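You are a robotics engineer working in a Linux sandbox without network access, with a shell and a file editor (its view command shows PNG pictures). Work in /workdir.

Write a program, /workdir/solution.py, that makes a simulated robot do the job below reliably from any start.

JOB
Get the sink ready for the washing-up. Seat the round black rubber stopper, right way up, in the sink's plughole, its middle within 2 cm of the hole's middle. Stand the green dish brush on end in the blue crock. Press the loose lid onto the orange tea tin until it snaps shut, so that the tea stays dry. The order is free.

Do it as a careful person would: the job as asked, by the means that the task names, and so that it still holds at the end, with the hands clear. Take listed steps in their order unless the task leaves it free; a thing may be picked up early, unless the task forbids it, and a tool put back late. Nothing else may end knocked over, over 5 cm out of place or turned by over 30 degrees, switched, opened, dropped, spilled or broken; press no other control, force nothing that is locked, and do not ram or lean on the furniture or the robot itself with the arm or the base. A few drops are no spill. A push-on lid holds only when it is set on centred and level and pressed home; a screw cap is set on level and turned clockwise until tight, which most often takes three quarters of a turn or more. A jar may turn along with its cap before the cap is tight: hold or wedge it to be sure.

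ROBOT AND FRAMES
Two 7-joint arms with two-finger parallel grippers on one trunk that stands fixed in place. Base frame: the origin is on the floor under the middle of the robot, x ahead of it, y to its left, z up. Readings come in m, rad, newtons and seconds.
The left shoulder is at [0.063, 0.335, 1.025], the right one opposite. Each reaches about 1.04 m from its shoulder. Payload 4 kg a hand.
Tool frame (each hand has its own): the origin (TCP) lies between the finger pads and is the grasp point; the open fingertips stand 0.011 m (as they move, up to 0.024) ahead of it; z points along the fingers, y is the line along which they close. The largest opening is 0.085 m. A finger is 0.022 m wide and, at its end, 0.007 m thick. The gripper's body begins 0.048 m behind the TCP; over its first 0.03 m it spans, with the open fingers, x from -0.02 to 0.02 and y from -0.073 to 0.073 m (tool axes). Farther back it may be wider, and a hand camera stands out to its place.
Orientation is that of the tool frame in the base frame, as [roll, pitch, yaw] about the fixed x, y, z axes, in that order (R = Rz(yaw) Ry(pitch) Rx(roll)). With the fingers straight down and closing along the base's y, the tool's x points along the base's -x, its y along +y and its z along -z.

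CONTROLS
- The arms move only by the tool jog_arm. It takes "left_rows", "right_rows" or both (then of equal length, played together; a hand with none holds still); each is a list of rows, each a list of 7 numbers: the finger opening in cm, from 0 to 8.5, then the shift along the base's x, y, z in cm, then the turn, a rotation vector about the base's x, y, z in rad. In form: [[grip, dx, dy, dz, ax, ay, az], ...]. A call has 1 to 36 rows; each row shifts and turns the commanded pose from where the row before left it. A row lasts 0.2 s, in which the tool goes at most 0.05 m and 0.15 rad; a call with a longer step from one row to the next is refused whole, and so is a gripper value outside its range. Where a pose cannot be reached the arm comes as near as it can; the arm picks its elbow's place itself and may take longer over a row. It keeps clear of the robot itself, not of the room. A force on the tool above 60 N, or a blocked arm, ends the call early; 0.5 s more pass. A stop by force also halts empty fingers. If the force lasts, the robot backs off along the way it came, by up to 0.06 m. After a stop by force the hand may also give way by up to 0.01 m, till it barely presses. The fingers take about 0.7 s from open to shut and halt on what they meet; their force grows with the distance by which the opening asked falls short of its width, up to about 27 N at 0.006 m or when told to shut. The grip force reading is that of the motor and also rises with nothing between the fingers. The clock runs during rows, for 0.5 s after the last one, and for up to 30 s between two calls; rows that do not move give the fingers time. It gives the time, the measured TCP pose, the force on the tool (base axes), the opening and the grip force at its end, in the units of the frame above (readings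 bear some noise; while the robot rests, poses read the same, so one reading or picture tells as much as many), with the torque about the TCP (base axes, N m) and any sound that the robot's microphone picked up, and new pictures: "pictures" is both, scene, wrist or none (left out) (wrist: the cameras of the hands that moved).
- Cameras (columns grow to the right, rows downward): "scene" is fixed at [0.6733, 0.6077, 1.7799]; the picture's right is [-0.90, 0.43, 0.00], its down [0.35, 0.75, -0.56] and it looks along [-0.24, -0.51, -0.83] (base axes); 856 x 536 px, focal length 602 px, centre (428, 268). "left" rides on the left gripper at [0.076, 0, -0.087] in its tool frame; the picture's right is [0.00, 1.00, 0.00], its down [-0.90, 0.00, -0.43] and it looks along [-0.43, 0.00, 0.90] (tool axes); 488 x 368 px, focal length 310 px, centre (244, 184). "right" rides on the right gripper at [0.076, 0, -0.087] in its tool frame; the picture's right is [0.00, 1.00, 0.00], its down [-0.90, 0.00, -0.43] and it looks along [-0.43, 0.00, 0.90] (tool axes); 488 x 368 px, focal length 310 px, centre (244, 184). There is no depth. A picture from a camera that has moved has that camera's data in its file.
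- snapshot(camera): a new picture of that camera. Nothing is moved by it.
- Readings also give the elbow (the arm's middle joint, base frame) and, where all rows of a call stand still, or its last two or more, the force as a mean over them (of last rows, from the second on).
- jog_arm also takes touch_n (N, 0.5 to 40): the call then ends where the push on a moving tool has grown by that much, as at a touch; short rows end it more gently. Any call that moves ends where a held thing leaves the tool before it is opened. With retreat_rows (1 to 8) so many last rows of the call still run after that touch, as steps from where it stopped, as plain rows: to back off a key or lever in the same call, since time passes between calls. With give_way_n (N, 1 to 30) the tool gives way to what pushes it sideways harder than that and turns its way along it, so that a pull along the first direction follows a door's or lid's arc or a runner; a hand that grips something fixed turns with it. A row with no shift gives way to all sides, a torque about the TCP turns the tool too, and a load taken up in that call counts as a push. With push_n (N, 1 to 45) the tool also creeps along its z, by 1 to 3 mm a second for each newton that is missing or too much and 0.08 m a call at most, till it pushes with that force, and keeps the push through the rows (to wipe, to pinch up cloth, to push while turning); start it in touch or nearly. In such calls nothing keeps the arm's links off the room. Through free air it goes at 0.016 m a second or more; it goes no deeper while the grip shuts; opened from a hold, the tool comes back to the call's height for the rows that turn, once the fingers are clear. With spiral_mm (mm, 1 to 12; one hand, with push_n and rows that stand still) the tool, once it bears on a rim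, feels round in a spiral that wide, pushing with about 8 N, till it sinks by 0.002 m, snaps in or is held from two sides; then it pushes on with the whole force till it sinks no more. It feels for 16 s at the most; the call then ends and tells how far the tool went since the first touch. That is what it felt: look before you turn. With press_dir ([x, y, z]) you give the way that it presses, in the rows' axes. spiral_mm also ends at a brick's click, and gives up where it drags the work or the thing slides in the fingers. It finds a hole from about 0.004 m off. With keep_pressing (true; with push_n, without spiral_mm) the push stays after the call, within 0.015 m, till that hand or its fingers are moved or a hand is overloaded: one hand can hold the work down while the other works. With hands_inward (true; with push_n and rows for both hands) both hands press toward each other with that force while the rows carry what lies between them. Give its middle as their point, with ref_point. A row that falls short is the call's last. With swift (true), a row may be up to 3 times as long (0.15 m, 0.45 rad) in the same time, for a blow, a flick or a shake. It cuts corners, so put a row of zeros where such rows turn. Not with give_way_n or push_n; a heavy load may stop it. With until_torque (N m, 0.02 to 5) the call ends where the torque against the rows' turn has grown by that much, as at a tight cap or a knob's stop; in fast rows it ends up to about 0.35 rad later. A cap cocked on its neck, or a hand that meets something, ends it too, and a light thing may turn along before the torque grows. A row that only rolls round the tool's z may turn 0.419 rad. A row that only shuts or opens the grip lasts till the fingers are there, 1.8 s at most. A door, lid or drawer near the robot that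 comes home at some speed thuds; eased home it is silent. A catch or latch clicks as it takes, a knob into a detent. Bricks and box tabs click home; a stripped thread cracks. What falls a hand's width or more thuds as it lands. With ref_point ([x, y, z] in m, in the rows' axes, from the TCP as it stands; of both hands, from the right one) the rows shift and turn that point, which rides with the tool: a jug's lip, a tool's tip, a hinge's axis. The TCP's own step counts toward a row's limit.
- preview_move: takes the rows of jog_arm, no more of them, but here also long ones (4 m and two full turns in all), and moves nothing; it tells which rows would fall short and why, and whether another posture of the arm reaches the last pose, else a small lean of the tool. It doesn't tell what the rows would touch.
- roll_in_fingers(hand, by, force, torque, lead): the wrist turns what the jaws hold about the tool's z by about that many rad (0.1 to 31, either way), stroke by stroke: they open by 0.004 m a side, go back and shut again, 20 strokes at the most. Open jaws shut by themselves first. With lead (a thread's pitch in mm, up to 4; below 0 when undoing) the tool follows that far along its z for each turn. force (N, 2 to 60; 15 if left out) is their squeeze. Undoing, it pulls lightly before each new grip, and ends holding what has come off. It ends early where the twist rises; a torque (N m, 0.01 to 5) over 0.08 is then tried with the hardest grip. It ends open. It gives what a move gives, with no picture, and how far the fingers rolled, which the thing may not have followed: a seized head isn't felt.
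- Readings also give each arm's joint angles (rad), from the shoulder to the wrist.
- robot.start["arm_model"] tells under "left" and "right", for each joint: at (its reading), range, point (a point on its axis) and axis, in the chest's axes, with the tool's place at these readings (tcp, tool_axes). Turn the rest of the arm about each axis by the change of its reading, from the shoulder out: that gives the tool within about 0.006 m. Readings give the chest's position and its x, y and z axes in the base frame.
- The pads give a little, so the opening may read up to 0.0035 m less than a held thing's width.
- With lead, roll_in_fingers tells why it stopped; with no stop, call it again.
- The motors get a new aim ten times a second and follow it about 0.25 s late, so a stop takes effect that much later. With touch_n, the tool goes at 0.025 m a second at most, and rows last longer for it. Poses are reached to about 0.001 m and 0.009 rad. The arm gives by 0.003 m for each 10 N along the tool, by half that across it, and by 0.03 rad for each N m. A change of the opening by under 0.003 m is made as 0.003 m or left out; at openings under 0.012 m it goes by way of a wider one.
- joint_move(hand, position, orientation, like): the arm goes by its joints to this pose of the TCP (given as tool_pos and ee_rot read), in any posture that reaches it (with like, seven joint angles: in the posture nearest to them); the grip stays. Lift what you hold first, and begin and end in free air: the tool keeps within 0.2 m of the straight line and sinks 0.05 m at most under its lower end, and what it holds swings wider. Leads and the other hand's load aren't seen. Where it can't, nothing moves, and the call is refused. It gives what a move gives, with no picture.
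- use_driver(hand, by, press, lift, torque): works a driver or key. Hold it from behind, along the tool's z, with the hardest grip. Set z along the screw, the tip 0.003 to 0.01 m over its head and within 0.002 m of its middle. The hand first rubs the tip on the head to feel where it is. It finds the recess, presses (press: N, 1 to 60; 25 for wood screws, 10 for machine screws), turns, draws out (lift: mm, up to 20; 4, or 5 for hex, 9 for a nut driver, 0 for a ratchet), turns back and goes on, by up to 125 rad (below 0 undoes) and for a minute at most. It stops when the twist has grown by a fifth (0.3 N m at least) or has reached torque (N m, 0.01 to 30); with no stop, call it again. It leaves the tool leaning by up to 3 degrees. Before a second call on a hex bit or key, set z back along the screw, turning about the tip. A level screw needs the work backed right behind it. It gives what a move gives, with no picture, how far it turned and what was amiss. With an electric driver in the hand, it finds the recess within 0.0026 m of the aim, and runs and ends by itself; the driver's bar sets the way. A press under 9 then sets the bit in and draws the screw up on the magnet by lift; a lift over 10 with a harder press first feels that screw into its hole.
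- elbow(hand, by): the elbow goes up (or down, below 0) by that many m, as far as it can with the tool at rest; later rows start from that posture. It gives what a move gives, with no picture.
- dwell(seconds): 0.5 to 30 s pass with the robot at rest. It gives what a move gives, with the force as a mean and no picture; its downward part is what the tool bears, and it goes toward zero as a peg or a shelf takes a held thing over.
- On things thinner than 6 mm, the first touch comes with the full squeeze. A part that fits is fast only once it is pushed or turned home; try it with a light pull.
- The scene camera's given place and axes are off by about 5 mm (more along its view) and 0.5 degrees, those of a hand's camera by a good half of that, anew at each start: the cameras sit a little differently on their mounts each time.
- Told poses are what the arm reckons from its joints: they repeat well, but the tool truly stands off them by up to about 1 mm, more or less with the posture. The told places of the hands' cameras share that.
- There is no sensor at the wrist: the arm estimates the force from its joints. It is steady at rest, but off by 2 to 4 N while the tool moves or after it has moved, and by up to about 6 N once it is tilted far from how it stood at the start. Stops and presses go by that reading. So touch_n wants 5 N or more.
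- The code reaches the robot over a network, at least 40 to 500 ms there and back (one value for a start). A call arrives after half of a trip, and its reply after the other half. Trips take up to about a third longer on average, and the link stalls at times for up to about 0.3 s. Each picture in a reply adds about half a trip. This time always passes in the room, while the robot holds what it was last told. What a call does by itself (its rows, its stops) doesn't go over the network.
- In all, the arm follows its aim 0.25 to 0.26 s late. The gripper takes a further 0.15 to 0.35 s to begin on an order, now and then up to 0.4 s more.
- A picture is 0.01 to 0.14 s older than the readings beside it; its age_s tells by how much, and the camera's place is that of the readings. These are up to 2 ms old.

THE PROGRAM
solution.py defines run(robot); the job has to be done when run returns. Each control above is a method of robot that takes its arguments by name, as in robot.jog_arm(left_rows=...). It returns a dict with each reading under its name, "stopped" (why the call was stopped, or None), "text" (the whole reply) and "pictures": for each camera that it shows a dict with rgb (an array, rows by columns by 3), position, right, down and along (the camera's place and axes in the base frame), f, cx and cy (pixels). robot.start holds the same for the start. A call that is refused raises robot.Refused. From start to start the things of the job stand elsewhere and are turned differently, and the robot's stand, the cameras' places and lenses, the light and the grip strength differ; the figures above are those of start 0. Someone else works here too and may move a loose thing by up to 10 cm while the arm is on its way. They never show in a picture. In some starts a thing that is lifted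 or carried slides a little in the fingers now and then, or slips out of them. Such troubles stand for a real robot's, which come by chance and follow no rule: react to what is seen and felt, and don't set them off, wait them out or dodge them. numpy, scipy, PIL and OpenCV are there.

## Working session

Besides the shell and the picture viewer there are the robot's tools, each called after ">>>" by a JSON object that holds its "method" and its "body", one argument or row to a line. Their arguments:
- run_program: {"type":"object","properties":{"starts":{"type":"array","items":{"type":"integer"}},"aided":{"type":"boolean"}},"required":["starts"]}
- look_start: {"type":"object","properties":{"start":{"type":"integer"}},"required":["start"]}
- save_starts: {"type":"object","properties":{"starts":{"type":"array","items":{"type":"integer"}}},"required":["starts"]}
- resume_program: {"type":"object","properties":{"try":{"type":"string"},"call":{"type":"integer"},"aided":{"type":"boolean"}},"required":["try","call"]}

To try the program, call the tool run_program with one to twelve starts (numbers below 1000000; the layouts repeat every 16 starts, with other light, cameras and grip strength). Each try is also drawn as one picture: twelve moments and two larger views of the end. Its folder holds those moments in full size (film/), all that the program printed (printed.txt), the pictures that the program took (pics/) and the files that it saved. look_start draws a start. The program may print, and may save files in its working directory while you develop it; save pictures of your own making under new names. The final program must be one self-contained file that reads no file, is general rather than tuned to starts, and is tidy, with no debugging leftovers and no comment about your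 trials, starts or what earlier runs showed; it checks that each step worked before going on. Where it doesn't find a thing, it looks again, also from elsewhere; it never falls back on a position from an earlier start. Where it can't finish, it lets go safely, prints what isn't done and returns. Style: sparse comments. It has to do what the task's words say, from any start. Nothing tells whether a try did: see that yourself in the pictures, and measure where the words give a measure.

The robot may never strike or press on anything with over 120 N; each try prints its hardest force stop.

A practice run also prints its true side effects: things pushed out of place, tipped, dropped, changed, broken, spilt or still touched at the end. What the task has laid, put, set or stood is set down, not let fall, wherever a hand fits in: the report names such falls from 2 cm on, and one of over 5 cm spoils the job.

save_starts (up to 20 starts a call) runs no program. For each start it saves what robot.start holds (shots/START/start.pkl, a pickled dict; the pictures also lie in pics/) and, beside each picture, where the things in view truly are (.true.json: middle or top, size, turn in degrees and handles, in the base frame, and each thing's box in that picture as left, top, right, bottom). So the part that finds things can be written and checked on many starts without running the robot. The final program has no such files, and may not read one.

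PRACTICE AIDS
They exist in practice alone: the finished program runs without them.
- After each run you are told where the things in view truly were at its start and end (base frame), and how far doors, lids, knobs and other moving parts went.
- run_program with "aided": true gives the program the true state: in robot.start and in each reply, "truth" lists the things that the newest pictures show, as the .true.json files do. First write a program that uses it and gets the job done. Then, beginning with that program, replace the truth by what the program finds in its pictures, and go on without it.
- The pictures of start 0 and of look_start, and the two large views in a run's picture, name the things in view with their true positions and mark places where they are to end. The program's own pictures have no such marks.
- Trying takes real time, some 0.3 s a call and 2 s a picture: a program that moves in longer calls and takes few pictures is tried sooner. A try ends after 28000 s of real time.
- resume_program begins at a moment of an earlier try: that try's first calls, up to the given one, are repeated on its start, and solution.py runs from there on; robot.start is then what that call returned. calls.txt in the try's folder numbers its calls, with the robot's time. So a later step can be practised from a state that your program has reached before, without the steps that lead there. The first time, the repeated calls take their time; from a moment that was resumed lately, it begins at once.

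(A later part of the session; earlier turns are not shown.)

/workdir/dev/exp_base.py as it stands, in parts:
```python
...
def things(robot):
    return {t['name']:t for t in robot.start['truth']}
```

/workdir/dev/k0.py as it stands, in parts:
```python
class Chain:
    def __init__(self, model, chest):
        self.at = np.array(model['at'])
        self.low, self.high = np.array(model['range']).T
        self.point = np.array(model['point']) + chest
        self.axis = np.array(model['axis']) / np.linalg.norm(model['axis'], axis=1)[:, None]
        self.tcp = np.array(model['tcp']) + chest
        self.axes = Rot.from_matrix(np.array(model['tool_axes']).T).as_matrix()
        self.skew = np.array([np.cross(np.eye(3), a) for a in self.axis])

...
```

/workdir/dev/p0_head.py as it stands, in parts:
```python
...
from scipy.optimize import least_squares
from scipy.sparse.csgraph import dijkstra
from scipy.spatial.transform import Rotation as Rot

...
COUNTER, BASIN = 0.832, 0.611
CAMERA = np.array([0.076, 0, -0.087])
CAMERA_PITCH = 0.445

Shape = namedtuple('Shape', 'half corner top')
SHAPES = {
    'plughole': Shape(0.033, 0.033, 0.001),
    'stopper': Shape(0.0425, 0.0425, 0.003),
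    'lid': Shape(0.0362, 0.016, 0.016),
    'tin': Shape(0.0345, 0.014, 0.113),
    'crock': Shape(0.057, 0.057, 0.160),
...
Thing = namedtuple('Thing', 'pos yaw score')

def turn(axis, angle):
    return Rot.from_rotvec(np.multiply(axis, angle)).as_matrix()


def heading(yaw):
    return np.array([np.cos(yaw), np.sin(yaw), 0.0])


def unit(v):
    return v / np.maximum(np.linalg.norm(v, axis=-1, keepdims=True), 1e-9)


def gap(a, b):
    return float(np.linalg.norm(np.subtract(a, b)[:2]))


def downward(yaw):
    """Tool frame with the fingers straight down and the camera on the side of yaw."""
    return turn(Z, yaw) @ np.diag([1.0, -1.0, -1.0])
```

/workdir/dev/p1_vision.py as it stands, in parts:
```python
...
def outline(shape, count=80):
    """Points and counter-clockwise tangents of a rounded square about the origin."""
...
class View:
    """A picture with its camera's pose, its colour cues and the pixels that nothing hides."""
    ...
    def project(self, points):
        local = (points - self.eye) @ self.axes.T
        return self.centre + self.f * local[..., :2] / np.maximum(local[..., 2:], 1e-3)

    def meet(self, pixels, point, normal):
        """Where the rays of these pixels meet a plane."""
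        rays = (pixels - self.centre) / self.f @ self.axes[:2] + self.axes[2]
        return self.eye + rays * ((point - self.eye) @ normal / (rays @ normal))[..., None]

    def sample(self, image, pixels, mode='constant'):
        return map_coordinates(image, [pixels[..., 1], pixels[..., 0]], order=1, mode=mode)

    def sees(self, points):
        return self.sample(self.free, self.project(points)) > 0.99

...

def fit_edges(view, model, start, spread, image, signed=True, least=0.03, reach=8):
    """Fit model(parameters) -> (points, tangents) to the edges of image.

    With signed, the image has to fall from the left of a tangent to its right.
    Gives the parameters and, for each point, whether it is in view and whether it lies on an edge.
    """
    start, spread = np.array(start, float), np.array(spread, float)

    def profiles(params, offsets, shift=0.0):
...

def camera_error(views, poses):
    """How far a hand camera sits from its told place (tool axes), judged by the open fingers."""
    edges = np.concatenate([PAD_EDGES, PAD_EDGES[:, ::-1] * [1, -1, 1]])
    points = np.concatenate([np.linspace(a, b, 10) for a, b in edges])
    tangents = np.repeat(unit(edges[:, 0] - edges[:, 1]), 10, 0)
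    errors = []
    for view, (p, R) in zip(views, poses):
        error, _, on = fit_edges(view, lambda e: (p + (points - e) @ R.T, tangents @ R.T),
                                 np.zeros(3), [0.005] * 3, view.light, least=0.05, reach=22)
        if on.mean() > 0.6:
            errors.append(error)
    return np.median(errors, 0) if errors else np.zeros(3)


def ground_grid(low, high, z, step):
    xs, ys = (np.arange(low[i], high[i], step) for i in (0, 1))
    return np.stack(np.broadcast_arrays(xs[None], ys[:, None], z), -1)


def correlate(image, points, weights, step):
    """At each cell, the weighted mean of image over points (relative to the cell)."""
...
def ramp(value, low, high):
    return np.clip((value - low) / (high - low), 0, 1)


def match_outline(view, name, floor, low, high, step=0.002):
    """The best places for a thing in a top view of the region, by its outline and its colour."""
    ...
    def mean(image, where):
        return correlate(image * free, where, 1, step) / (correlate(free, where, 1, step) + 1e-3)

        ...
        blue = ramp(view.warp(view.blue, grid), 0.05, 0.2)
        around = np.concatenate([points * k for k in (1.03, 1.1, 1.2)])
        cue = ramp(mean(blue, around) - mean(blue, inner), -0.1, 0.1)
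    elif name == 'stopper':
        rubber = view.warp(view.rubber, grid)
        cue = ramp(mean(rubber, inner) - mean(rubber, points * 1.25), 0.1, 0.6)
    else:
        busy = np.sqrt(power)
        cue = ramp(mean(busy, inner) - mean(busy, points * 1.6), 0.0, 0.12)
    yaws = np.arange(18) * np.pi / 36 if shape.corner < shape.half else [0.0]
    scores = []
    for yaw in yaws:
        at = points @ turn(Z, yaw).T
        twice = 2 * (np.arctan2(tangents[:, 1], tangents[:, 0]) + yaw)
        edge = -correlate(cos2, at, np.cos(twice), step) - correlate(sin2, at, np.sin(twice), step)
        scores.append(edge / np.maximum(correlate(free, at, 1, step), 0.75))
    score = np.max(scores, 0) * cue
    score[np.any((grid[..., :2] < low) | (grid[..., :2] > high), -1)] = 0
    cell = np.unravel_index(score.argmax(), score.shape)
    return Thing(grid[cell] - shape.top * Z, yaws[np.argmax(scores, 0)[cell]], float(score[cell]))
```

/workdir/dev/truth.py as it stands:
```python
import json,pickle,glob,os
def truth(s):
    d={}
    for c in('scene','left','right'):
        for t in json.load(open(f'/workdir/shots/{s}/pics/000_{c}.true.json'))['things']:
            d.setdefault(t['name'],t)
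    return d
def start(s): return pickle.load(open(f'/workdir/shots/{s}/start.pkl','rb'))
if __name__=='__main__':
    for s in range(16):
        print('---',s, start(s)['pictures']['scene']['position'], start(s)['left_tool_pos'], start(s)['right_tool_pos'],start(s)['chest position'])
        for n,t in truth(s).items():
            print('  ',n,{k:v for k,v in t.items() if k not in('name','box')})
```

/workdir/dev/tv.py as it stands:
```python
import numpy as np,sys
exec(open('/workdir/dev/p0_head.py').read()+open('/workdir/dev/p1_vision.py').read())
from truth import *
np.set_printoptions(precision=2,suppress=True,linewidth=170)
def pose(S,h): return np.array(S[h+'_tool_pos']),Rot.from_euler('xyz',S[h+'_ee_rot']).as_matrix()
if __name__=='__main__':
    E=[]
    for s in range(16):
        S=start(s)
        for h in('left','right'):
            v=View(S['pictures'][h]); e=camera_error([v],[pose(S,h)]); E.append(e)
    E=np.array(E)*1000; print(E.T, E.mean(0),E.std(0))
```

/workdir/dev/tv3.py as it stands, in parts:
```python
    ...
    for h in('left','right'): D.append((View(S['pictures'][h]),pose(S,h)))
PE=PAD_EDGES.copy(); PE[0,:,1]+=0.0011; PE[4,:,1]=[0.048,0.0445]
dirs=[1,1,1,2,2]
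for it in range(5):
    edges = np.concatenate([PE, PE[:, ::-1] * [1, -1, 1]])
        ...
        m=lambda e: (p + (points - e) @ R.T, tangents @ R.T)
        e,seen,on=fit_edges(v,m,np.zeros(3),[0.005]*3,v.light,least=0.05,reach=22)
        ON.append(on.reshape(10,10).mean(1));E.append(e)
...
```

```bash
cd /workdir/dev; python3 - <<'E'
s=open('p1_vision.py').read()
a=s.index('def fit_edges'); b=s.index('def camera_error')
new='''def fit_edges(view, model, start, spread, image, signed=True, least=0.03):
    """Fit model(parameters) -> (points, tangents) to the edges of image, within spread of start.

    With signed, the image has to fall from the left of a tangent to its right.
    Gives the parameters and, for each point, whether it is in view and whether it lies on an edge.
    """
    start, spread = np.array(start, float), np.array(spread, float)

    def profiles(params, offsets):
        points, tangents = model(params)
        pixels = view.project(points)
        along = unit(view.project(points + 1e-4 * tangents) - pixels)
        normals = np.stack([-along[:, 1], along[:, 0]], 1)
        probes = pixels[:, None] + normals[:, None] * offsets[:, None]
        fall = (view.sample(image, probes - normals[:, None], 'nearest')
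                - view.sample(image, probes + normals[:, None], 'nearest'))
        return pixels, normals, fall if signed else np.abs(fall), view.sees(points)

    pixels, normals, fall, seen = profiles(start, np.arange(-60, 61.0))
    slopes = np.array([((view.project(model(start + 0.1 * d)[0]) - pixels) * normals).sum(1) * 10
                       for d in np.diag(spread)])
    tries = np.random.default_rng(0).uniform(-1, 1, (12000, len(start)))
    cells = np.clip(np.round(tries @ slopes).astype(int) + 60, 0, 120)
    votes = np.tanh(np.maximum(fall, 0) / (4 * least))[np.arange(len(seen)), cells] @ seen
    params = start + spread * tries[votes.argmax()]
    for width in (4, 3, 2):
        offsets = np.arange(-width, width + 0.01, 0.25)
        pixels, normals, fall, seen = profiles(params, offsets)
        best = (fall * np.exp(-0.2 * (offsets / width) ** 2)).argmax(1)
        edge = seen & (fall[np.arange(len(best)), best] > least) & (np.abs(offsets[best]) < width)
        goals = pixels + normals * offsets[best, None]

        def miss(p):
            return ((view.project(model(p)[0]) - goals) * normals).sum(1)

        params = least_squares(lambda p: np.r_[miss(p)[edge], (p - start) / spread], params,
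                               loss='soft_l1', f_scale=0.5, x_scale=spread).x
    return params, seen, edge & (np.abs(miss(params)) < 1.5)


# Edges of the open finger pad on the +y side, in the tool frame.
PAD_EDGES = np.array([
    [(0.011, 0.0438, -0.021), (0.011, 0.0438, 0.005)],
    [(0.011, 0.049, -0.004), (0.011, 0.049, -0.021)],
    [(-0.011, 0.0426, 0.005), (-0.011, 0.0426, -0.021)],
    [(0.006, 0.0425, 0.0123), (-0.006, 0.0425, 0.0123)],
    [(0.011, 0.048, -0.025), (0.011, 0.0445, -0.025)],
])


'''
s=s[:a]+new+s[b:]
s=s.replace("[0.005] * 3, view.light, least=0.05, reach=22)","[0.008, 0.008, 0.006], view.light, least=0.05)").replace("on.mean() > 0.6","on.mean() > 0.75")
open('p1_vision.py','w').write(s)
E
sed -i 's/\[0.005\]\*3,v.light,least=0.05,reach=22/[0.008,0.008,0.006],v.light,least=0.05/; s/PE\[0,:,1\]+=0.0011; //; s/range(5):$/range(5):/; s/for it in range(5)/for it in range(2)/' tv3.py; python3 tv3.py
cat > tv4.py <<'E'
from tv import *
import time
N={'plughole':"sink's plughole",'stopper':'rubber sink stopper','lid':'lid','tin':'tea tin','crock':'utensil crock'}
def fingers(p,R):
    b=[(0,s*y,z,r) for s in(-1,1) for y,z,r in((.047,.002,.013),(.05,-.012,.016),(.055,-.028,.02),(.055,-.045,.024))]
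    return [(*(p+R@np.array(x[:3])),x[3]) for x in b]
for s in range(16):
    S=start(s);T=truth(s); hole=np.array(T["sink's plughole"]['top'])
    T.setdefault('lid',{'centre':hole+[-.159,.707,0],'yaw':0})
    out=f'{s:2d}'
    V={}
    for h in('left','right'):
        v=View(S['pictures'][h]); p,R=pose(S,h); e=camera_error([v],[(p,R)]); V[h]=View(S['pictures'][h],R@e,fingers(p,R))
    for n in N:
        t=T[N[n]]; c=np.array(t.get('centre',t.get('top')))
        for h in(('right',) if n in('plughole','stopper') else ('left','right')):
            if n in('plughole','stopper'): r=match_outline(V[h],n,BASIN,(0.25,-0.7),(0.85,0.0))
            else: r=match_outline(V[h],n,COUNTER,hole[:2]+[-.39,.25],hole[:2]+[.29,1.05])
            d=gap(r.pos,c)*1000
            out+=f' {n[:3]} {r.score:.2f}'+(f'/{d:.0f}' if d<12 else '/X') if h=='left' or n in('plughole','stopper') else f' {r.score:.2f}'+(f'/{d:.0f}' if d<12 else '/X')
    print(out)
E
time python3 tv4.py
```

```text
[ 0.1  0.1 -0.1  0.1 -0.1] [0.99 0.99 0.98 0.97 0.97 0.99 0.99 0.98 0.97 0.97] 0.4699999999999999 [0.01 0.93 1.58] [2.23 1.87 2.57]
[ 0.   0.   0.  -0.1  0. ] [0.99 0.99 0.98 0.97 0.97 0.99 0.99 0.98 0.97 0.94] 0.4699999999999999 [0.02 0.93 1.58] [2.23 1.87 2.57]
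[[ 0.011   0.0438 -0.021   0.011   0.0438  0.005 ]
 [ 0.011   0.049  -0.004   0.011   0.049  -0.021 ]
 [-0.011   0.0426  0.005  -0.011   0.0426 -0.021 ]
 [ 0.006   0.0425  0.0123 -0.006   0.0425  0.0123]
 [ 0.011   0.048  -0.025   0.011   0.0445 -0.025 ]]
[1.   1.   1.   1.   1.   0.98 1.   1.   1.   0.97 1.   0.99 1.   1.   0.91 1.   1.   1.   1.   1.   1.   1.   1.   0.99 1.   1.   0.99 1.   0.47 1.   1.   0.99]
 0 plu 0.26/X sto 0.96/2 lid 0.73/5 0.11/X tin 0.86/0 0.57/X cro 0.95/0 0.63/8
 1 plu 0.26/X sto 0.97/3 lid 0.89/4 0.09/X tin 0.64/X 0.48/X cro 0.27/X 0.94/4
 2 plu 0.25/4 sto 0.96/3 lid 0.90/3 0.39/X tin 0.86/1 0.42/X cro 0.96/2 0.18/X
 3 plu 0.27/X sto 0.96/3 lid 0.86/1 0.08/X tin 0.80/2 0.52/X cro 0.93/1 0.21/X
 4 plu 0.26/X sto 0.97/2 lid 0.89/3 0.26/X tin 0.84/1 0.73/X cro 0.36/6 0.83/3
 5 plu 0.28/X sto 0.95/2 lid 0.86/5 0.09/X tin 0.84/1 0.53/X cro 0.95/2 0.95/2
 6 plu 0.20/X sto 0.96/6 lid 0.84/3 0.31/X tin 0.88/4 0.54/X cro 0.60/0 0.27/9
 7 plu 0.25/X sto 0.96/2 lid 0.90/3 0.10/X tin 0.83/3 0.48/X cro 0.59/6 0.95/4
 8 plu 0.25/X sto 0.96/4 lid 0.92/1 0.07/X tin 0.82/2 0.44/X cro 0.96/3 0.96/4
 9 plu 0.22/X sto 0.96/3 lid 0.91/1 0.56/X tin 0.81/3 0.53/X cro 0.94/7 0.94/3
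10 plu 0.25/X sto 0.96/0 lid 0.86/3 0.35/X tin 0.80/3 0.56/X cro 0.82/7 0.71/4
11 plu 0.28/X sto 0.96/0 lid 0.88/4 0.08/X tin 0.57/X 0.56/X cro 0.91/1 0.71/8
12 plu 0.23/X sto 0.97/4 lid 0.90/3 0.30/9 tin 0.85/3 0.48/X cro 0.94/1 0.92/5
13 plu 0.28/X sto 0.95/3 lid 0.87/3 0.08/X tin 0.47/X 0.41/X cro 0.95/1 0.80/5
14 plu 0.26/X sto 0.97/2 lid 0.90/10 0.09/X tin 0.75/5 0.52/X cro 0.91/2 0.51/8
15 plu 0.39/4 sto 0.95/3 lid 0.90/3 0.08/X tin 0.92/3 0.55/X cro 0.96/5 0.49/8
real	0m34.901s
user	0m36.628s
sys	0m0.665s
```

```bash
cd /workdir/dev; python3 - <<'E'
s=open('p0_head.py').read()
s=s.replace("from scipy.sparse.csgraph import dijkstra\n","")
s=s.replace("CAMERA_PITCH = 0.445\n","SIGHT = np.array([-0.28, 0, 0.96])\nOPEN = 0.085\nHANDS = ('left', 'right')\n# Between two places the whole arm and its load stay this high above the counter.\nHEADROOM = 0.175\n")
s=s.replace("def turn(axis, angle):","class Trouble(Exception):\n    \"\"\"A step did not go as planned.\"\"\"\n\n\ndef turn(axis, angle):")
s+='''def aligned(a, b):
    """The least rotation that takes direction a to direction b."""
    return Rot.align_vectors([b], [a])[0].as_matrix()


def brush_spine(brush, along):
    """Points in the middle of a lying brush's handle, so far from its centre toward the head."""
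    rise = np.interp(along, [-0.11, -0.0575, 0.04, 0.11], [0.006, 0.013, 0.030, 0.032])
    return brush.pos + np.multiply.outer(along, heading(brush.yaw)) + np.multiply.outer(rise, Z)


'''
open('p0_head.py','w').write(s)
s=open('p1_vision.py').read()
s=s.replace("""        cue = ramp(mean(busy, inner) - mean(busy, points * 1.6), 0.0, 0.12)
""","""        cue = (mean(busy, inner) - mean(busy, points * 1.5)) / (mean(busy, inner) + 0.03)
""")
s=s.replace("""    score = np.max(scores, 0) * cue
""","""    score = np.max(scores, 0) * cue
    if name == 'plughole':
        score = 0.9 * cue * (correlate(free, points * 1.5, 1, step) > 0.9) + 0.3 * np.max(scores, 0)
""")
s+='''

def fit_outline(view, name, thing):
    """Refine a thing's place on the edges of its top."""
    shape = SHAPES[name]
    points, tangents = outline(shape)
    if name == 'lid':
        # The sides that face the camera show the skirt and its mirror image.
        R = turn(Z, thing.yaw)
        facing = ((view.eye - thing.pos - points @ R.T) * (np.cross(tangents, Z) @ R.T)).sum(1) > 0.008
        points, tangents = points[~facing], tangents[~facing]

    def model(p):
        R = turn(Z, p[2])
        return points @ R.T + [p[0], p[1], thing.pos[2] + shape.top], tangents @ R.T

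    image = {'lid': view.orange, 'stopper': view.rubber}.get(name, view.light)
    params, seen, on = fit_edges(view, model, [*thing.pos[:2], thing.yaw], [0.004, 0.004, 0.08], image,
                                 signed=name in ('lid', 'stopper'))
    if on.sum() < 0.5 * seen.sum():
        return thing
    return Thing(np.array([*params[:2], thing.pos[2]]), params[2], thing.score)


def green_blobs(view):
    """Pixels of each green patch, largest first, without the dark mirror images."""
    green = (view.green > 0.12) & (view.free > 0)
    if green.sum() < 60:
        return []
    brightest = cv2.dilate(np.where(green, view.log[..., 1], 0), np.ones((31, 31), np.uint8))
    green &= view.log[..., 1] > np.minimum(brightest - 0.55, np.percentile(view.log[..., 1][green], 80) - 0.4)
    green = cv2.morphologyEx(green.astype(np.uint8), cv2.MORPH_OPEN, np.ones((2, 2), np.uint8))
    count, labels, stats, _ = cv2.connectedComponentsWithStats(cv2.dilate(green, np.ones((5, 5), np.uint8)))
    order = 1 + np.argsort(-stats[1:, cv2.CC_STAT_AREA])
    blobs = [np.argwhere((labels == i) & (green > 0))[:, ::-1].astype(float) for i in order[:5]]
    return [b for b in blobs if len(b) > 60]


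def match_brush(view, floor, low, high):
    """The brush lying in the region; its score is low unless the whole length shows."""
    best = Thing(np.zeros(3), 0.0, 0.0)
    for pixels in green_blobs(view):
        points = view.meet(pixels, (floor + 0.022) * Z, Z)
        for _ in range(2):
            middle = points.mean(0)
            axis = np.linalg.eigh(np.cov(points[:, :2].T))[1][:, 1]
            axis = np.array([*axis, 0])
            along, across = (points - middle) @ axis, (points - middle) @ np.cross(Z, axis)
            tail, head = np.percentile(along, [0.2, 99.8])
            widths = [np.ptp(across[np.abs(along - end) < 0.03]) for end in (tail, head)]
            flip = 1 if widths[1] > widths[0] else -1
            centre = middle + axis * (head + tail) / 2
            brush = Thing(np.array([*centre[:2], floor]), np.arctan2(*(flip * axis)[1::-1]), 0.0)
            tops = brush_spine(brush, (points - centre) @ axis * flip) + 0.003 * Z
            points = view.meet(pixels, tops, Z)
        whole = ramp(abs(head - tail - 0.21), 0.04, 0.015) * ramp(max(widths) / min(widths), 1.0, 1.2)
        score = 0.45 * ramp(head - tail, 0.01, 0.04) + 0.55 * whole * view.sees(brush_spine(brush, [-0.115, 0.115])).all()
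        if score > best.score and np.all((centre[:2] > low) & (centre[:2] < high)):
            best = brush._replace(score=float(score))
    return best


def held_lid(view, p, R, guess):
    """The held lid's (x, z, pitch) in the tool frame, z being that of its lower edge; None if unclear."""
    points, tangents = outline(SHAPES['lid'])
    near = np.cross(tangents, Z)[:, 0] > 0.6
    points = points + np.where(near, 0, SHAPES['lid'].top)[:, None] * Z

    def model(params):
        frame = R @ turn(Y, params[2]) @ downward(0)
        return p + R @ [params[0], 0, params[1]] + points @ frame.T, tangents @ frame.T

    params, seen, on = fit_edges(view, model, guess, [0.008, 0.008, 0.15], view.orange)
    return params if on.sum() > 0.6 * len(on) else None


def held_brush(view, p, R, axis):
    """Tool-frame tip and direction of the held brush's free end, which is about along axis; None if unclear."""
    blobs = [(view.meet(pixels, p, R[:, 1]) - p) @ R for pixels in green_blobs(view)]
    blobs = [b for b in blobs if np.linalg.norm(b, axis=1).min() < 0.09 and np.linalg.norm(b, axis=1).max() < 0.25]
    if not blobs:
        return None
    points = np.concatenate(blobs)
    line = np.linalg.eigh(np.cov(points.T))[1][:, 2]
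    line = line * np.sign(points.mean(0) @ line)
    length = np.percentile(points @ line, 99.7)
    tip = points[points @ line > length - 0.03].mean(0)
    tip = tip + line * (length - tip @ line)
    if length < 0.1 or not view.sees(p + R @ (tip + 0.012 * line)[None].T[:, 0] * np.ones((1, 1))).all():
        return None
    return tip, line


'''
s=s.replace("view.sees(p + R @ (tip + 0.012 * line)[None].T[:, 0] * np.ones((1, 1))).all()","view.sees(p + [tip + 0.012 * line] @ R.T).all()")
s=s.replace("def held_brush(view, p, R, axis):\n    \"\"\"Tool-frame tip and direction of the held brush's free end, which is about along axis; None if unclear.","def held_brush(view, p, R):\n    \"\"\"Tool-frame tip and direction of the held brush's long end; None if unclear.")
open('p1_vision.py','w').write(s)
E
cat > p2_plan.py <<'E'
# ---------------------------------------------------------------- planning

def finger_tip(width):
    return 0.0242 - 0.013 * (width / OPEN) ** 2.8


def hand_balls(width):
    """Balls (x, y, z, radius) that cover the hand; the first PADS of them are the finger pads."""
    tip, half = finger_tip(width), width / 2
    balls = [(x, s * (half + 0.004), tip - back, 0.005)
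             for s in (-1, 1) for x in (-0.0065, 0.0065) for back in (0.005, 0.016, 0.028)]
    balls += [(x, s * (half + 0.02), tip - 0.048, 0.016) for s in (-1, 1) for x in (-0.007, 0.007)]
    balls += [(0, s * (half / 2 + 0.038), tip / 2 - 0.068, 0.02) for s in (-1, 1)]
    balls += [(0, s * 0.056, -0.082, 0.021) for s in (-1, 1)]
    balls += [(0, 0, -0.085, 0.04), (0, 0, -0.12, 0.045), (-0.04, 0, -0.125, 0.03), (0.082, 0, -0.1, 0.033),
              (0.06, 0.025, -0.165, 0.036), (0.06, -0.025, -0.165, 0.036), (0, 0, -0.16, 0.052),
              (0, 0, -0.2, 0.052), (0, 0, -0.24, 0.056), (0, 0, -0.28, 0.062)]
    return np.array(balls)


PADS = 12


def to_box(points, half):
    out = np.abs(points) - half
    return np.linalg.norm(np.maximum(out, 0), axis=-1) + np.minimum(out.max(-1), 0)


def to_segment(points, a, b):
    a, span = np.array(a), np.subtract(b, a)
    share = np.clip((points - a) @ span / (span @ span), 0, 1)
    return np.linalg.norm(points - a - share[..., None] * span, axis=-1)


class Room:
    """The sink unit, laid out from its plughole, and the things found on it."""

    def __init__(self):
        self.things = {}
        self.standing = False

    def at(self, x, y, z):
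        return np.array([x, y, z]) + self.things['plughole'].pos * [1, 1, 0]

    def region(self, floor):
        corners = ((-0.31, -0.23), (0.06, 0.23)) if floor == BASIN else ((-0.39, -0.3), (0.29, 1.08))
        return [self.at(*c, 0)[:2] for c in corners]

    def furniture(self, points):
        robot = np.minimum(to_segment(points, (0, 0, 0.7), (0, 0, 1.6)) - 0.05,
                           np.linalg.norm(points - [0, 0, 1.65], axis=-1) - 0.17)
        if 'plughole' not in self.things:
            return np.minimum.reduce([robot, 0.6 - points[..., 0], points[..., 1] + 0.6, points[..., 2] - COUNTER])
        local = points - self.at(0, 0, 0)
        x, y, z = np.moveaxis(local, -1, 0)
        inside = (0.07 - to_box(local[..., :2] - [-0.125, -0.002], [0.13, 0.178])
                  - 0.012 * np.clip((COUNTER - z) / (COUNTER - BASIN), 0, 1))
        over = np.hypot(inside, np.maximum(z - COUNTER, 0))
        return np.minimum.reduce([
            robot, np.where(inside > 0, np.minimum(over, z - BASIN), z - COUNTER),
            np.where(z > COUNTER + 0.08, 0.275, 0.287) - x,
            to_box(local - [0.2, -0.83, 1.5], [0.67, 0.5, 1.5]),
            to_box(local - [0.25, -0.03, 1.01], [0.09, 0.17, 0.09]),
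            to_segment(local, (0.245, 0.048, 1.13), (0.02, -0.02, 1.13)) - 0.045])

    def clearance(self, points, skip=()):
        """Distance from each point to the furniture and to the things not named in skip."""
        nearest = self.furniture(points)
        for name, thing in self.things.items():
            if name in skip or name == 'plughole':
                continue
            local = (points - thing.pos) @ turn(Z, thing.yaw)
            if name == 'brush':
                found = np.linalg.norm(local - [0.085, 0, 0.02], axis=-1) - 0.024
                if 'handle' not in skip:
                    found = np.minimum(found, to_segment(local, (-0.1, 0, 0.008), (0.06, 0, 0.03)) - 0.012)
            else:
                half, corner, top = SHAPES[name]
                top += 0.075 * (name == 'crock' and self.standing) + 0.03 * (name == 'stopper')
                side = to_box(local[..., :2], half - corner) - corner - 0.005
                found = to_box(np.stack([np.maximum(side, 0), local[..., 2]], -1), [0, top])
            nearest = np.minimum(nearest, found)
        return nearest


class Arm:
    """Kinematics of one arm, for many postures at once."""

    def __init__(self, model, chest):
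        self.rest = np.array(model['at'])
        self.low, self.high = np.array(model['range']).T
        self.point = np.array(model['point']) + chest
        self.axis = unit(np.array(model['axis']))
        self.tcp = np.array(model['tcp']) + chest
        self.frame = Rot.from_matrix(np.array(model['tool_axes']).T).as_matrix()

    def forward(self, q):
        R, t = np.tile(np.eye(3), (len(q), 1, 1)), np.zeros((len(q), 3))
        points, axes = [], []
        for point, axis, angle in zip(self.point, self.axis, (q - self.rest).T):
            points.append(R @ point + t)
            axes.append(R @ axis)
            R = R @ turn(axis, angle[:, None])
            t = points[-1] - R @ point
        return R @ self.tcp + t, R @ self.frame, np.stack(points, 1), np.stack(axes, 1)

    def solve(self, q, p, R, steps):
        """The postures nearest to q that reach the poses, and which of them do."""
        for i in range(steps + 1):
            tcp, frame, points, axes = self.forward(q)
            twist = Rot.from_matrix(R @ frame.transpose(0, 2, 1), assume_valid=True).as_rotvec()
            error = np.hstack([p - tcp, 0.3 * twist])
            miss = np.linalg.norm(error, axis=1)
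            if i == steps or miss.max() < 2e-4:
                return q, miss < 1.5e-3
            J = np.concatenate([np.cross(axes, tcp[:, None] - points), 0.3 * axes], 2)
            dq = (J @ np.linalg.solve(J.transpose(0, 2, 1) @ J + 3e-4 * np.eye(6), error[..., None]))[..., 0]
            q = np.clip(q + dq / np.maximum(1, np.abs(dq).max(1) / 0.5)[:, None], self.low + 0.1, self.high - 0.1)

    def seeds(self, rng, count):
        """Random postures with the elbow up."""
        return rng.uniform([-1, 0.1, -1, 0.6, -2, -0.5, -2.6], [1, 1, 1, 1.9, 2, 1.8, 2.6], (count, 7))

    def balls(self, q, hand):
        """Middles and radii of balls that cover the hand (given in the tool frame) and the links."""
        tcp, frame, points, _ = self.forward(q)
        links = [points[:, a] + (points[:, b] - points[:, a]) * share
                 for a, b in ((1, 3), (3, 5)) for share in (0.2, 0.4, 0.6, 0.8, 1)]
        middles = np.concatenate([tcp[:, None] + hand[:, :3] @ frame.transpose(0, 2, 1), np.stack(links, 1)], 1)
        return middles, np.r_[hand[:, 3], [0.065] * 4, 0.075, [0.065] * 5]


def dense(routes, parts=3):
    """Positions (N, K, 3) and frames (N, K, 3, 3) along routes of equally many poses."""
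    p, R = (np.array([[pose[i] for pose in route] for route in routes]) for i in (0, 1))
    ps, Rs = [p[:, 0]], [R[:, 0]]
    for k in range(1, p.shape[1]):
        spin = Rot.from_matrix(R[:, k] @ R[:, k - 1].transpose(0, 2, 1)).as_rotvec()
        for share in np.arange(1, parts + 1) / parts:
            ps.append(p[:, k - 1] + share * (p[:, k] - p[:, k - 1]))
            Rs.append(turn(spin, share) @ R[:, k - 1])
    return np.stack(ps, 1), np.stack(Rs, 1)


E
cat > p3_robot.py <<'E'
# ---------------------------------------------------------------- moving and looking

Plan = namedtuple('Plan', 'cost hand index route posture')


class Body:
    """The robot with what it knows of the room."""

    def __init__(self, robot):
        self.robot, self.now = robot, robot.start
        chest = np.array(self.now['chest position'])
        self.arms = {hand: Arm(self.now['arm_model'][hand], chest) for hand in HANDS}
        self.grip = dict.fromkeys(HANDS, OPEN)
        self.load = dict.fromkeys(HANDS)
        self.errors = {hand: [] for hand in HANDS}
        self.room = Room()
        self.rng = np.random.default_rng(1)
        self.snapped = False

    def call(self, control, **arguments):
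        try:
            self.now = getattr(self.robot, control)(**arguments)
        except self.robot.Refused as refusal:
            raise Trouble(f'refused: {refusal}') from None
        self.snapped |= 'snap' in str(self.now.get('heard'))
        return self.now['stopped'] or ''

    def pose(self, hand):
        return np.array(self.now[f'{hand}_tool_pos']), Rot.from_euler('xyz', self.now[f'{hand}_ee_rot']).as_matrix()

    def joints(self, hand):
        return np.array(self.now[f'{hand}_joint angles'])

    def width(self, hand):
        return self.now[f'{hand}_width']

    def shape(self, hand):
        load = [] if self.load[hand] is None else [self.load[hand]]
        return np.concatenate([hand_balls(self.width(hand))] + load)

    def other_arm(self, hand):
        other = HANDS[1 - HANDS.index(hand)]
        middles, radii = self.arms[other].balls(self.joints(other)[None], self.shape(other))
        return np.column_stack([middles[0], radii])

    def spare(self, hand, middles, radii, skip=()):
        """Free distance around each ball."""
        nearest = self.room.clearance(middles, skip)
        for *middle, radius in self.other_arm(hand)[PADS:]:
            nearest = np.minimum(nearest, np.linalg.norm(middles - middle, axis=-1) - radius - 0.035)
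        return nearest - radii

    def aloft(self, hand, q):
        """Free distance of postures between two places."""
        middles, radii = self.arms[hand].balls(q, self.shape(hand))
        height = middles[..., 2] - radii - COUNTER - HEADROOM
        height[middles[..., 0] < 0.2] = 1
        return np.minimum(self.spare(hand, middles, radii) - 0.015, height).min(1)

    def plan(self, hand, routes, costs, width=None, skip=(), here=False):
        """Plans for the routes that the arm can follow untouched, best first."""
        arm, now = self.arms[hand], self.joints(hand)
        balls = hand_balls(self.width(hand) if width is None else width)
        p, R = dense(routes)

        def crowding(spare):
            spare = spare.reshape(len(spare), -1, spare.shape[-1]).min(1)
            return np.where(spare.min(1) > 0, 2 * ramp(spare[:, PADS:].min(1), 0.03, 0) ** 2, np.inf)

        spare = self.spare(hand, p[:, :, None] + balls[:, :3] @ R.swapaxes(-1, -2), balls[:, 3], skip)
        wrists = np.linalg.norm(p - 0.31 * R[..., 2] - arm.point[1], axis=-1).max(1)
        rough = np.add(costs, crowding(spare)) + np.where(wrists < 0.725, 0, np.inf)
        index = np.array([i for i in np.argsort(rough)[:160] if np.isfinite(rough[i])], int)
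        if not len(index):
            return []
        tries = 1 if here else 8
        index = np.repeat(index, tries)
        q = arm.seeds(self.rng, len(index))
        q[::tries] = now
        path, good = [], True
        for k in range(p.shape[1]):
            q, reached = arm.solve(q, p[index, k], R[index, k], 8 if k else 35)
            path.append(q)
            good = good & reached
        if not good.any():
            return []
        path, index = np.stack(path, 1)[good], index[good]
        middles, radii = arm.balls(path.reshape(-1, 7), balls)
        slack = np.minimum(path - arm.low, arm.high - path).min(1)
        total = (np.take(costs, index) + crowding(self.spare(hand, middles, radii, skip).reshape(*path.shape[:2], -1))
                 + ramp(slack, 0.45, 0.1).sum(1) + 0.3 * np.abs(path[..., 2]).max(1) ** 2
                 + 0.06 * np.abs(path[:, 0] - now).sum(1)
                 + ramp(np.abs(path[..., 5]).min(1), 0.25, 0) + 2 * ramp(np.abs(np.diff(path, axis=1, prepend=path[:, :1])).max((1, 2)), 0.5, 1))
        if not here:
            total[self.aloft(hand, path[:, 0]) < 0] = np.inf
        order = [i for i in np.argsort(total) if np.isfinite(total[i])]
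        return [Plan(total[i], hand, index[i], routes[index[i]], path[i, 0]) for i in order]

    def way(self, hand, goal):
        """Postures that lead to goal by free straight lines in joint space, or None."""
        arm, start = self.arms[hand], self.joints(hand)
        least = min(0, self.aloft(hand, start[None])[0]) - 0.004

        def free(a, b):
            q = np.linspace(*np.broadcast_arrays(np.atleast_2d(a), np.atleast_2d(b)), 20)
            return self.aloft(hand, q.reshape(-1, 7)).reshape(20, -1).min(0) > least

        def length(a, b):
            return np.linalg.norm((a - b) * [1, 1.3, 0.8, 1, 0.5, 0.6, 0.3], axis=-1)

        if free(start, goal)[0]:
            return [goal]
        vias = start + (goal - start) * self.rng.random((400, 1))
        vias += self.rng.normal(size=vias.shape) * self.rng.uniform(0.05, 0.6, (400, 1)) - [0, 0.1, 0, 0.1, 0, 0, 0]
        vias = np.clip(vias, arm.low + 0.2, arm.high - 0.2)
        vias = vias[self.aloft(hand, vias) > 0.01][:150]
        if not len(vias):
            return None
        first, last = free(start, vias), free(vias, goal)
        if (first & last).any():
            return [min(vias[first & last], key=lambda v: length(start, v) + length(v, goal)), goal]
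        pairs = sorted(product(vias[first], vias[last]),
                       key=lambda v: length(start, v[0]) + length(*v) + length(v[1], goal))[:200]
        fits = np.flatnonzero(free(*np.swapaxes(pairs, 0, 1))) if pairs else []
        return [*pairs[fits[0]], goal] if len(fits) else None

    def begin(self, plans, what):
        """Take the arm to the start of the best plan that it can get to."""
        for plan in sorted(plans, key=lambda plan: plan.cost)[:10]:
            stops = self.way(plan.hand, plan.posture)
            if stops is not None:
                for stop in stops:
                    self.swing(plan.hand, stop)
                return plan
        raise Trouble(f'no free way to {what}')

    def swing(self, hand, goal):
        start = self.joints(hand)
        parts = int(np.ceil(np.abs((goal - start) * [1, 1, 1, 1, 0.8, 1, 0.5]).max() / 0.6 + 1e-6))
        for q in np.linspace(start, goal, parts + 1)[1:]:
            p, R, _, _ = self.arms[hand].forward(q[None])
            stopped = self.call('joint_move', hand=hand, position=p[0].tolist(), like=q.tolist(),
                                orientation=Rot.from_matrix(R[0]).as_euler('xyz').tolist())
            self.check_load(hand)
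            if stopped:
                raise Trouble(stopped)

    def check_load(self, hand):
        if self.load[hand] is not None and self.width(hand) < 0.005:
            self.load[hand] = None
            raise Trouble('it slipped out of the fingers')

    def rows(self, hand, rows, **options):
        rows = [[100 * self.grip[hand], *map(float, row)] for row in rows]
        stopped = self.call('jog_arm', **{f'{hand}_rows': rows}, **options)
        self.check_load(hand)
        return stopped

    def move(self, hand, p, R=None, step=0.03, touch=None, within=0.0025):
        """Go straight to a pose; with touch, tells whether the hand met something on the way."""
        R = self.pose(hand)[1] if R is None else R
        for attempt in range(4):
            here, frame = self.pose(hand)
            shift, spin = p - here, Rot.from_matrix(R @ frame.T).as_rotvec()
            if attempt and np.linalg.norm(shift) < within and np.linalg.norm(spin) < 0.025:
                return False
            count = min(36, int(max(np.linalg.norm(shift) / step, np.linalg.norm(spin) / 0.1)) + 1)
            stopped = self.rows(hand, [np.r_[100 * shift, spin] / count] * count, **({'touch_n': touch} if touch else {}))
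            if touch and 'as much as was asked' in stopped:
                return True
            if stopped and 'left the tool' not in stopped:
                raise Trouble(stopped)
        raise Trouble('the arm falls short')

    def follow(self, hand, poses, **options):
        for p, R in poses:
            if self.move(hand, p, R, **options):
                raise Trouble('something is in the way')

    def set_grip(self, hand, width):
        if width > 0:
            self.load[hand] = None
        if width != self.grip[hand]:
            self.grip[hand] = width
            self.rows(hand, np.zeros((3, 6)))

    def look(self, hand, picture=None):
        picture = picture or self.robot.snapshot(camera=hand)['pictures'][hand]
        p, R = self.pose(hand)
        errors = self.errors[hand]
        if self.width(hand) > 0.0845 and len(errors) < 5:
            errors += camera_errors(View(picture), p, R)
        own = hand_balls(self.width(hand))[:PADS + 8] * [1, 1, 1, 1.15]
        own[:, :3] = p + own[:, :3] @ R.T
        return View(picture, R @ np.median(errors, 0) if errors else 0.0, np.r_[own, self.other_arm(hand)])

    def peer(self, point, hands=HANDS, distance=0.33, sights=None, skip=()):
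        """Bring a hand's camera to look at a point, from above or along one of the (sight, cost) pairs."""
        if sights is None:
            sights = [(-Z, 0.0)] + [(np.sin(lean) * heading(yaw) - np.cos(lean) * Z, 3 * lean)
                                    for lean in (0.2, 0.4, 0.65) for yaw in np.arange(8) * np.pi / 4]
        plans = []
        for hand in hands:
            routes, costs = [], []
            for (sight, cost), farther in product(sights, (0, 0.06, 0.14)):
                eye = point - (distance + farther) * sight
                line = np.linspace(eye, point - 0.06 * sight, 12)
                hidden = ramp(self.spare(hand, line, -0.035, skip).min(), 0.075, 0.035)
                for roll in np.arange(8) * np.pi / 4:
                    R = turn(sight, roll) @ aligned(SIGHT, sight)
                    routes.append([(eye - R @ CAMERA, R)])
                    costs.append(cost + 4 * farther + 3 * hidden + 0.5 * self.rng.random())
            plans += self.plan(hand, routes, costs)
        hand = self.begin(plans, 'a place to look from').hand
        return self.look(hand)

    def park(self, hand):
        """Put an arm out of the other's way."""
        side = 1 if hand == 'left' else -1
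        routes = [[(np.array([x, side * y, 1.25]), downward(yaw))]
                  for x, y, yaw in product((0.3, 0.36), (0.36, 0.42, 0.5), np.arange(8) * np.pi / 4)]
        costs = [3 * p[0] - 3 * abs(p[1]) for (p, _), in routes]
        if side * self.pose(hand)[0][1] < 0.35 or self.pose(hand)[0][0] > 0.37:
            self.begin(self.plan(hand, routes, costs), 'a resting place')


E
python3 - <<'E'
s=open('/workdir/dev/p1_vision.py').read()
a=s.index('def camera_error'); b=s.index('def ground_grid')
s=s[:a]+'''def camera_errors(view, p, R):
    """How far a hand camera sits from its told place (tool axes), if the open fingers show it clearly."""
    edges = np.concatenate([PAD_EDGES, PAD_EDGES[:, ::-1] * [1, -1, 1]])
    points = np.concatenate([np.linspace(a, b, 10) for a, b in edges])
    tangents = np.repeat(unit(edges[:, 0] - edges[:, 1]), 10, 0)
    error, _, on = fit_edges(view, lambda e: (p + (points - e) @ R.T, tangents @ R.T),
                             np.zeros(3), [0.008, 0.008, 0.008], view.light, least=0.05)
    return [error] if on.mean() > 0.8 else []


'''+s[b:]
open('/workdir/dev/p1_vision.py','w').write(s)
E
python3 -c "
from scipy.spatial.transform import Rotation as R
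import numpy as np
print(R.from_matrix(np.eye(3),assume_valid=True))"
```

```text
Traceback (most recent call last):
  File "<string>", line 4, in <module>
    print(R.from_matrix(np.eye(3),assume_valid=True))
          ~~~~~~~~~~~~~^^^^^^^^^^^^^^^^^^^^^^^^^^^^^
  File "scipy/spatial/transform/_rotation.pyx", line 1014, in scipy.spatial.transform._rotation.Rotation.from_matrix
TypeError: from_matrix() got an unexpected keyword argument 'assume_valid'
```

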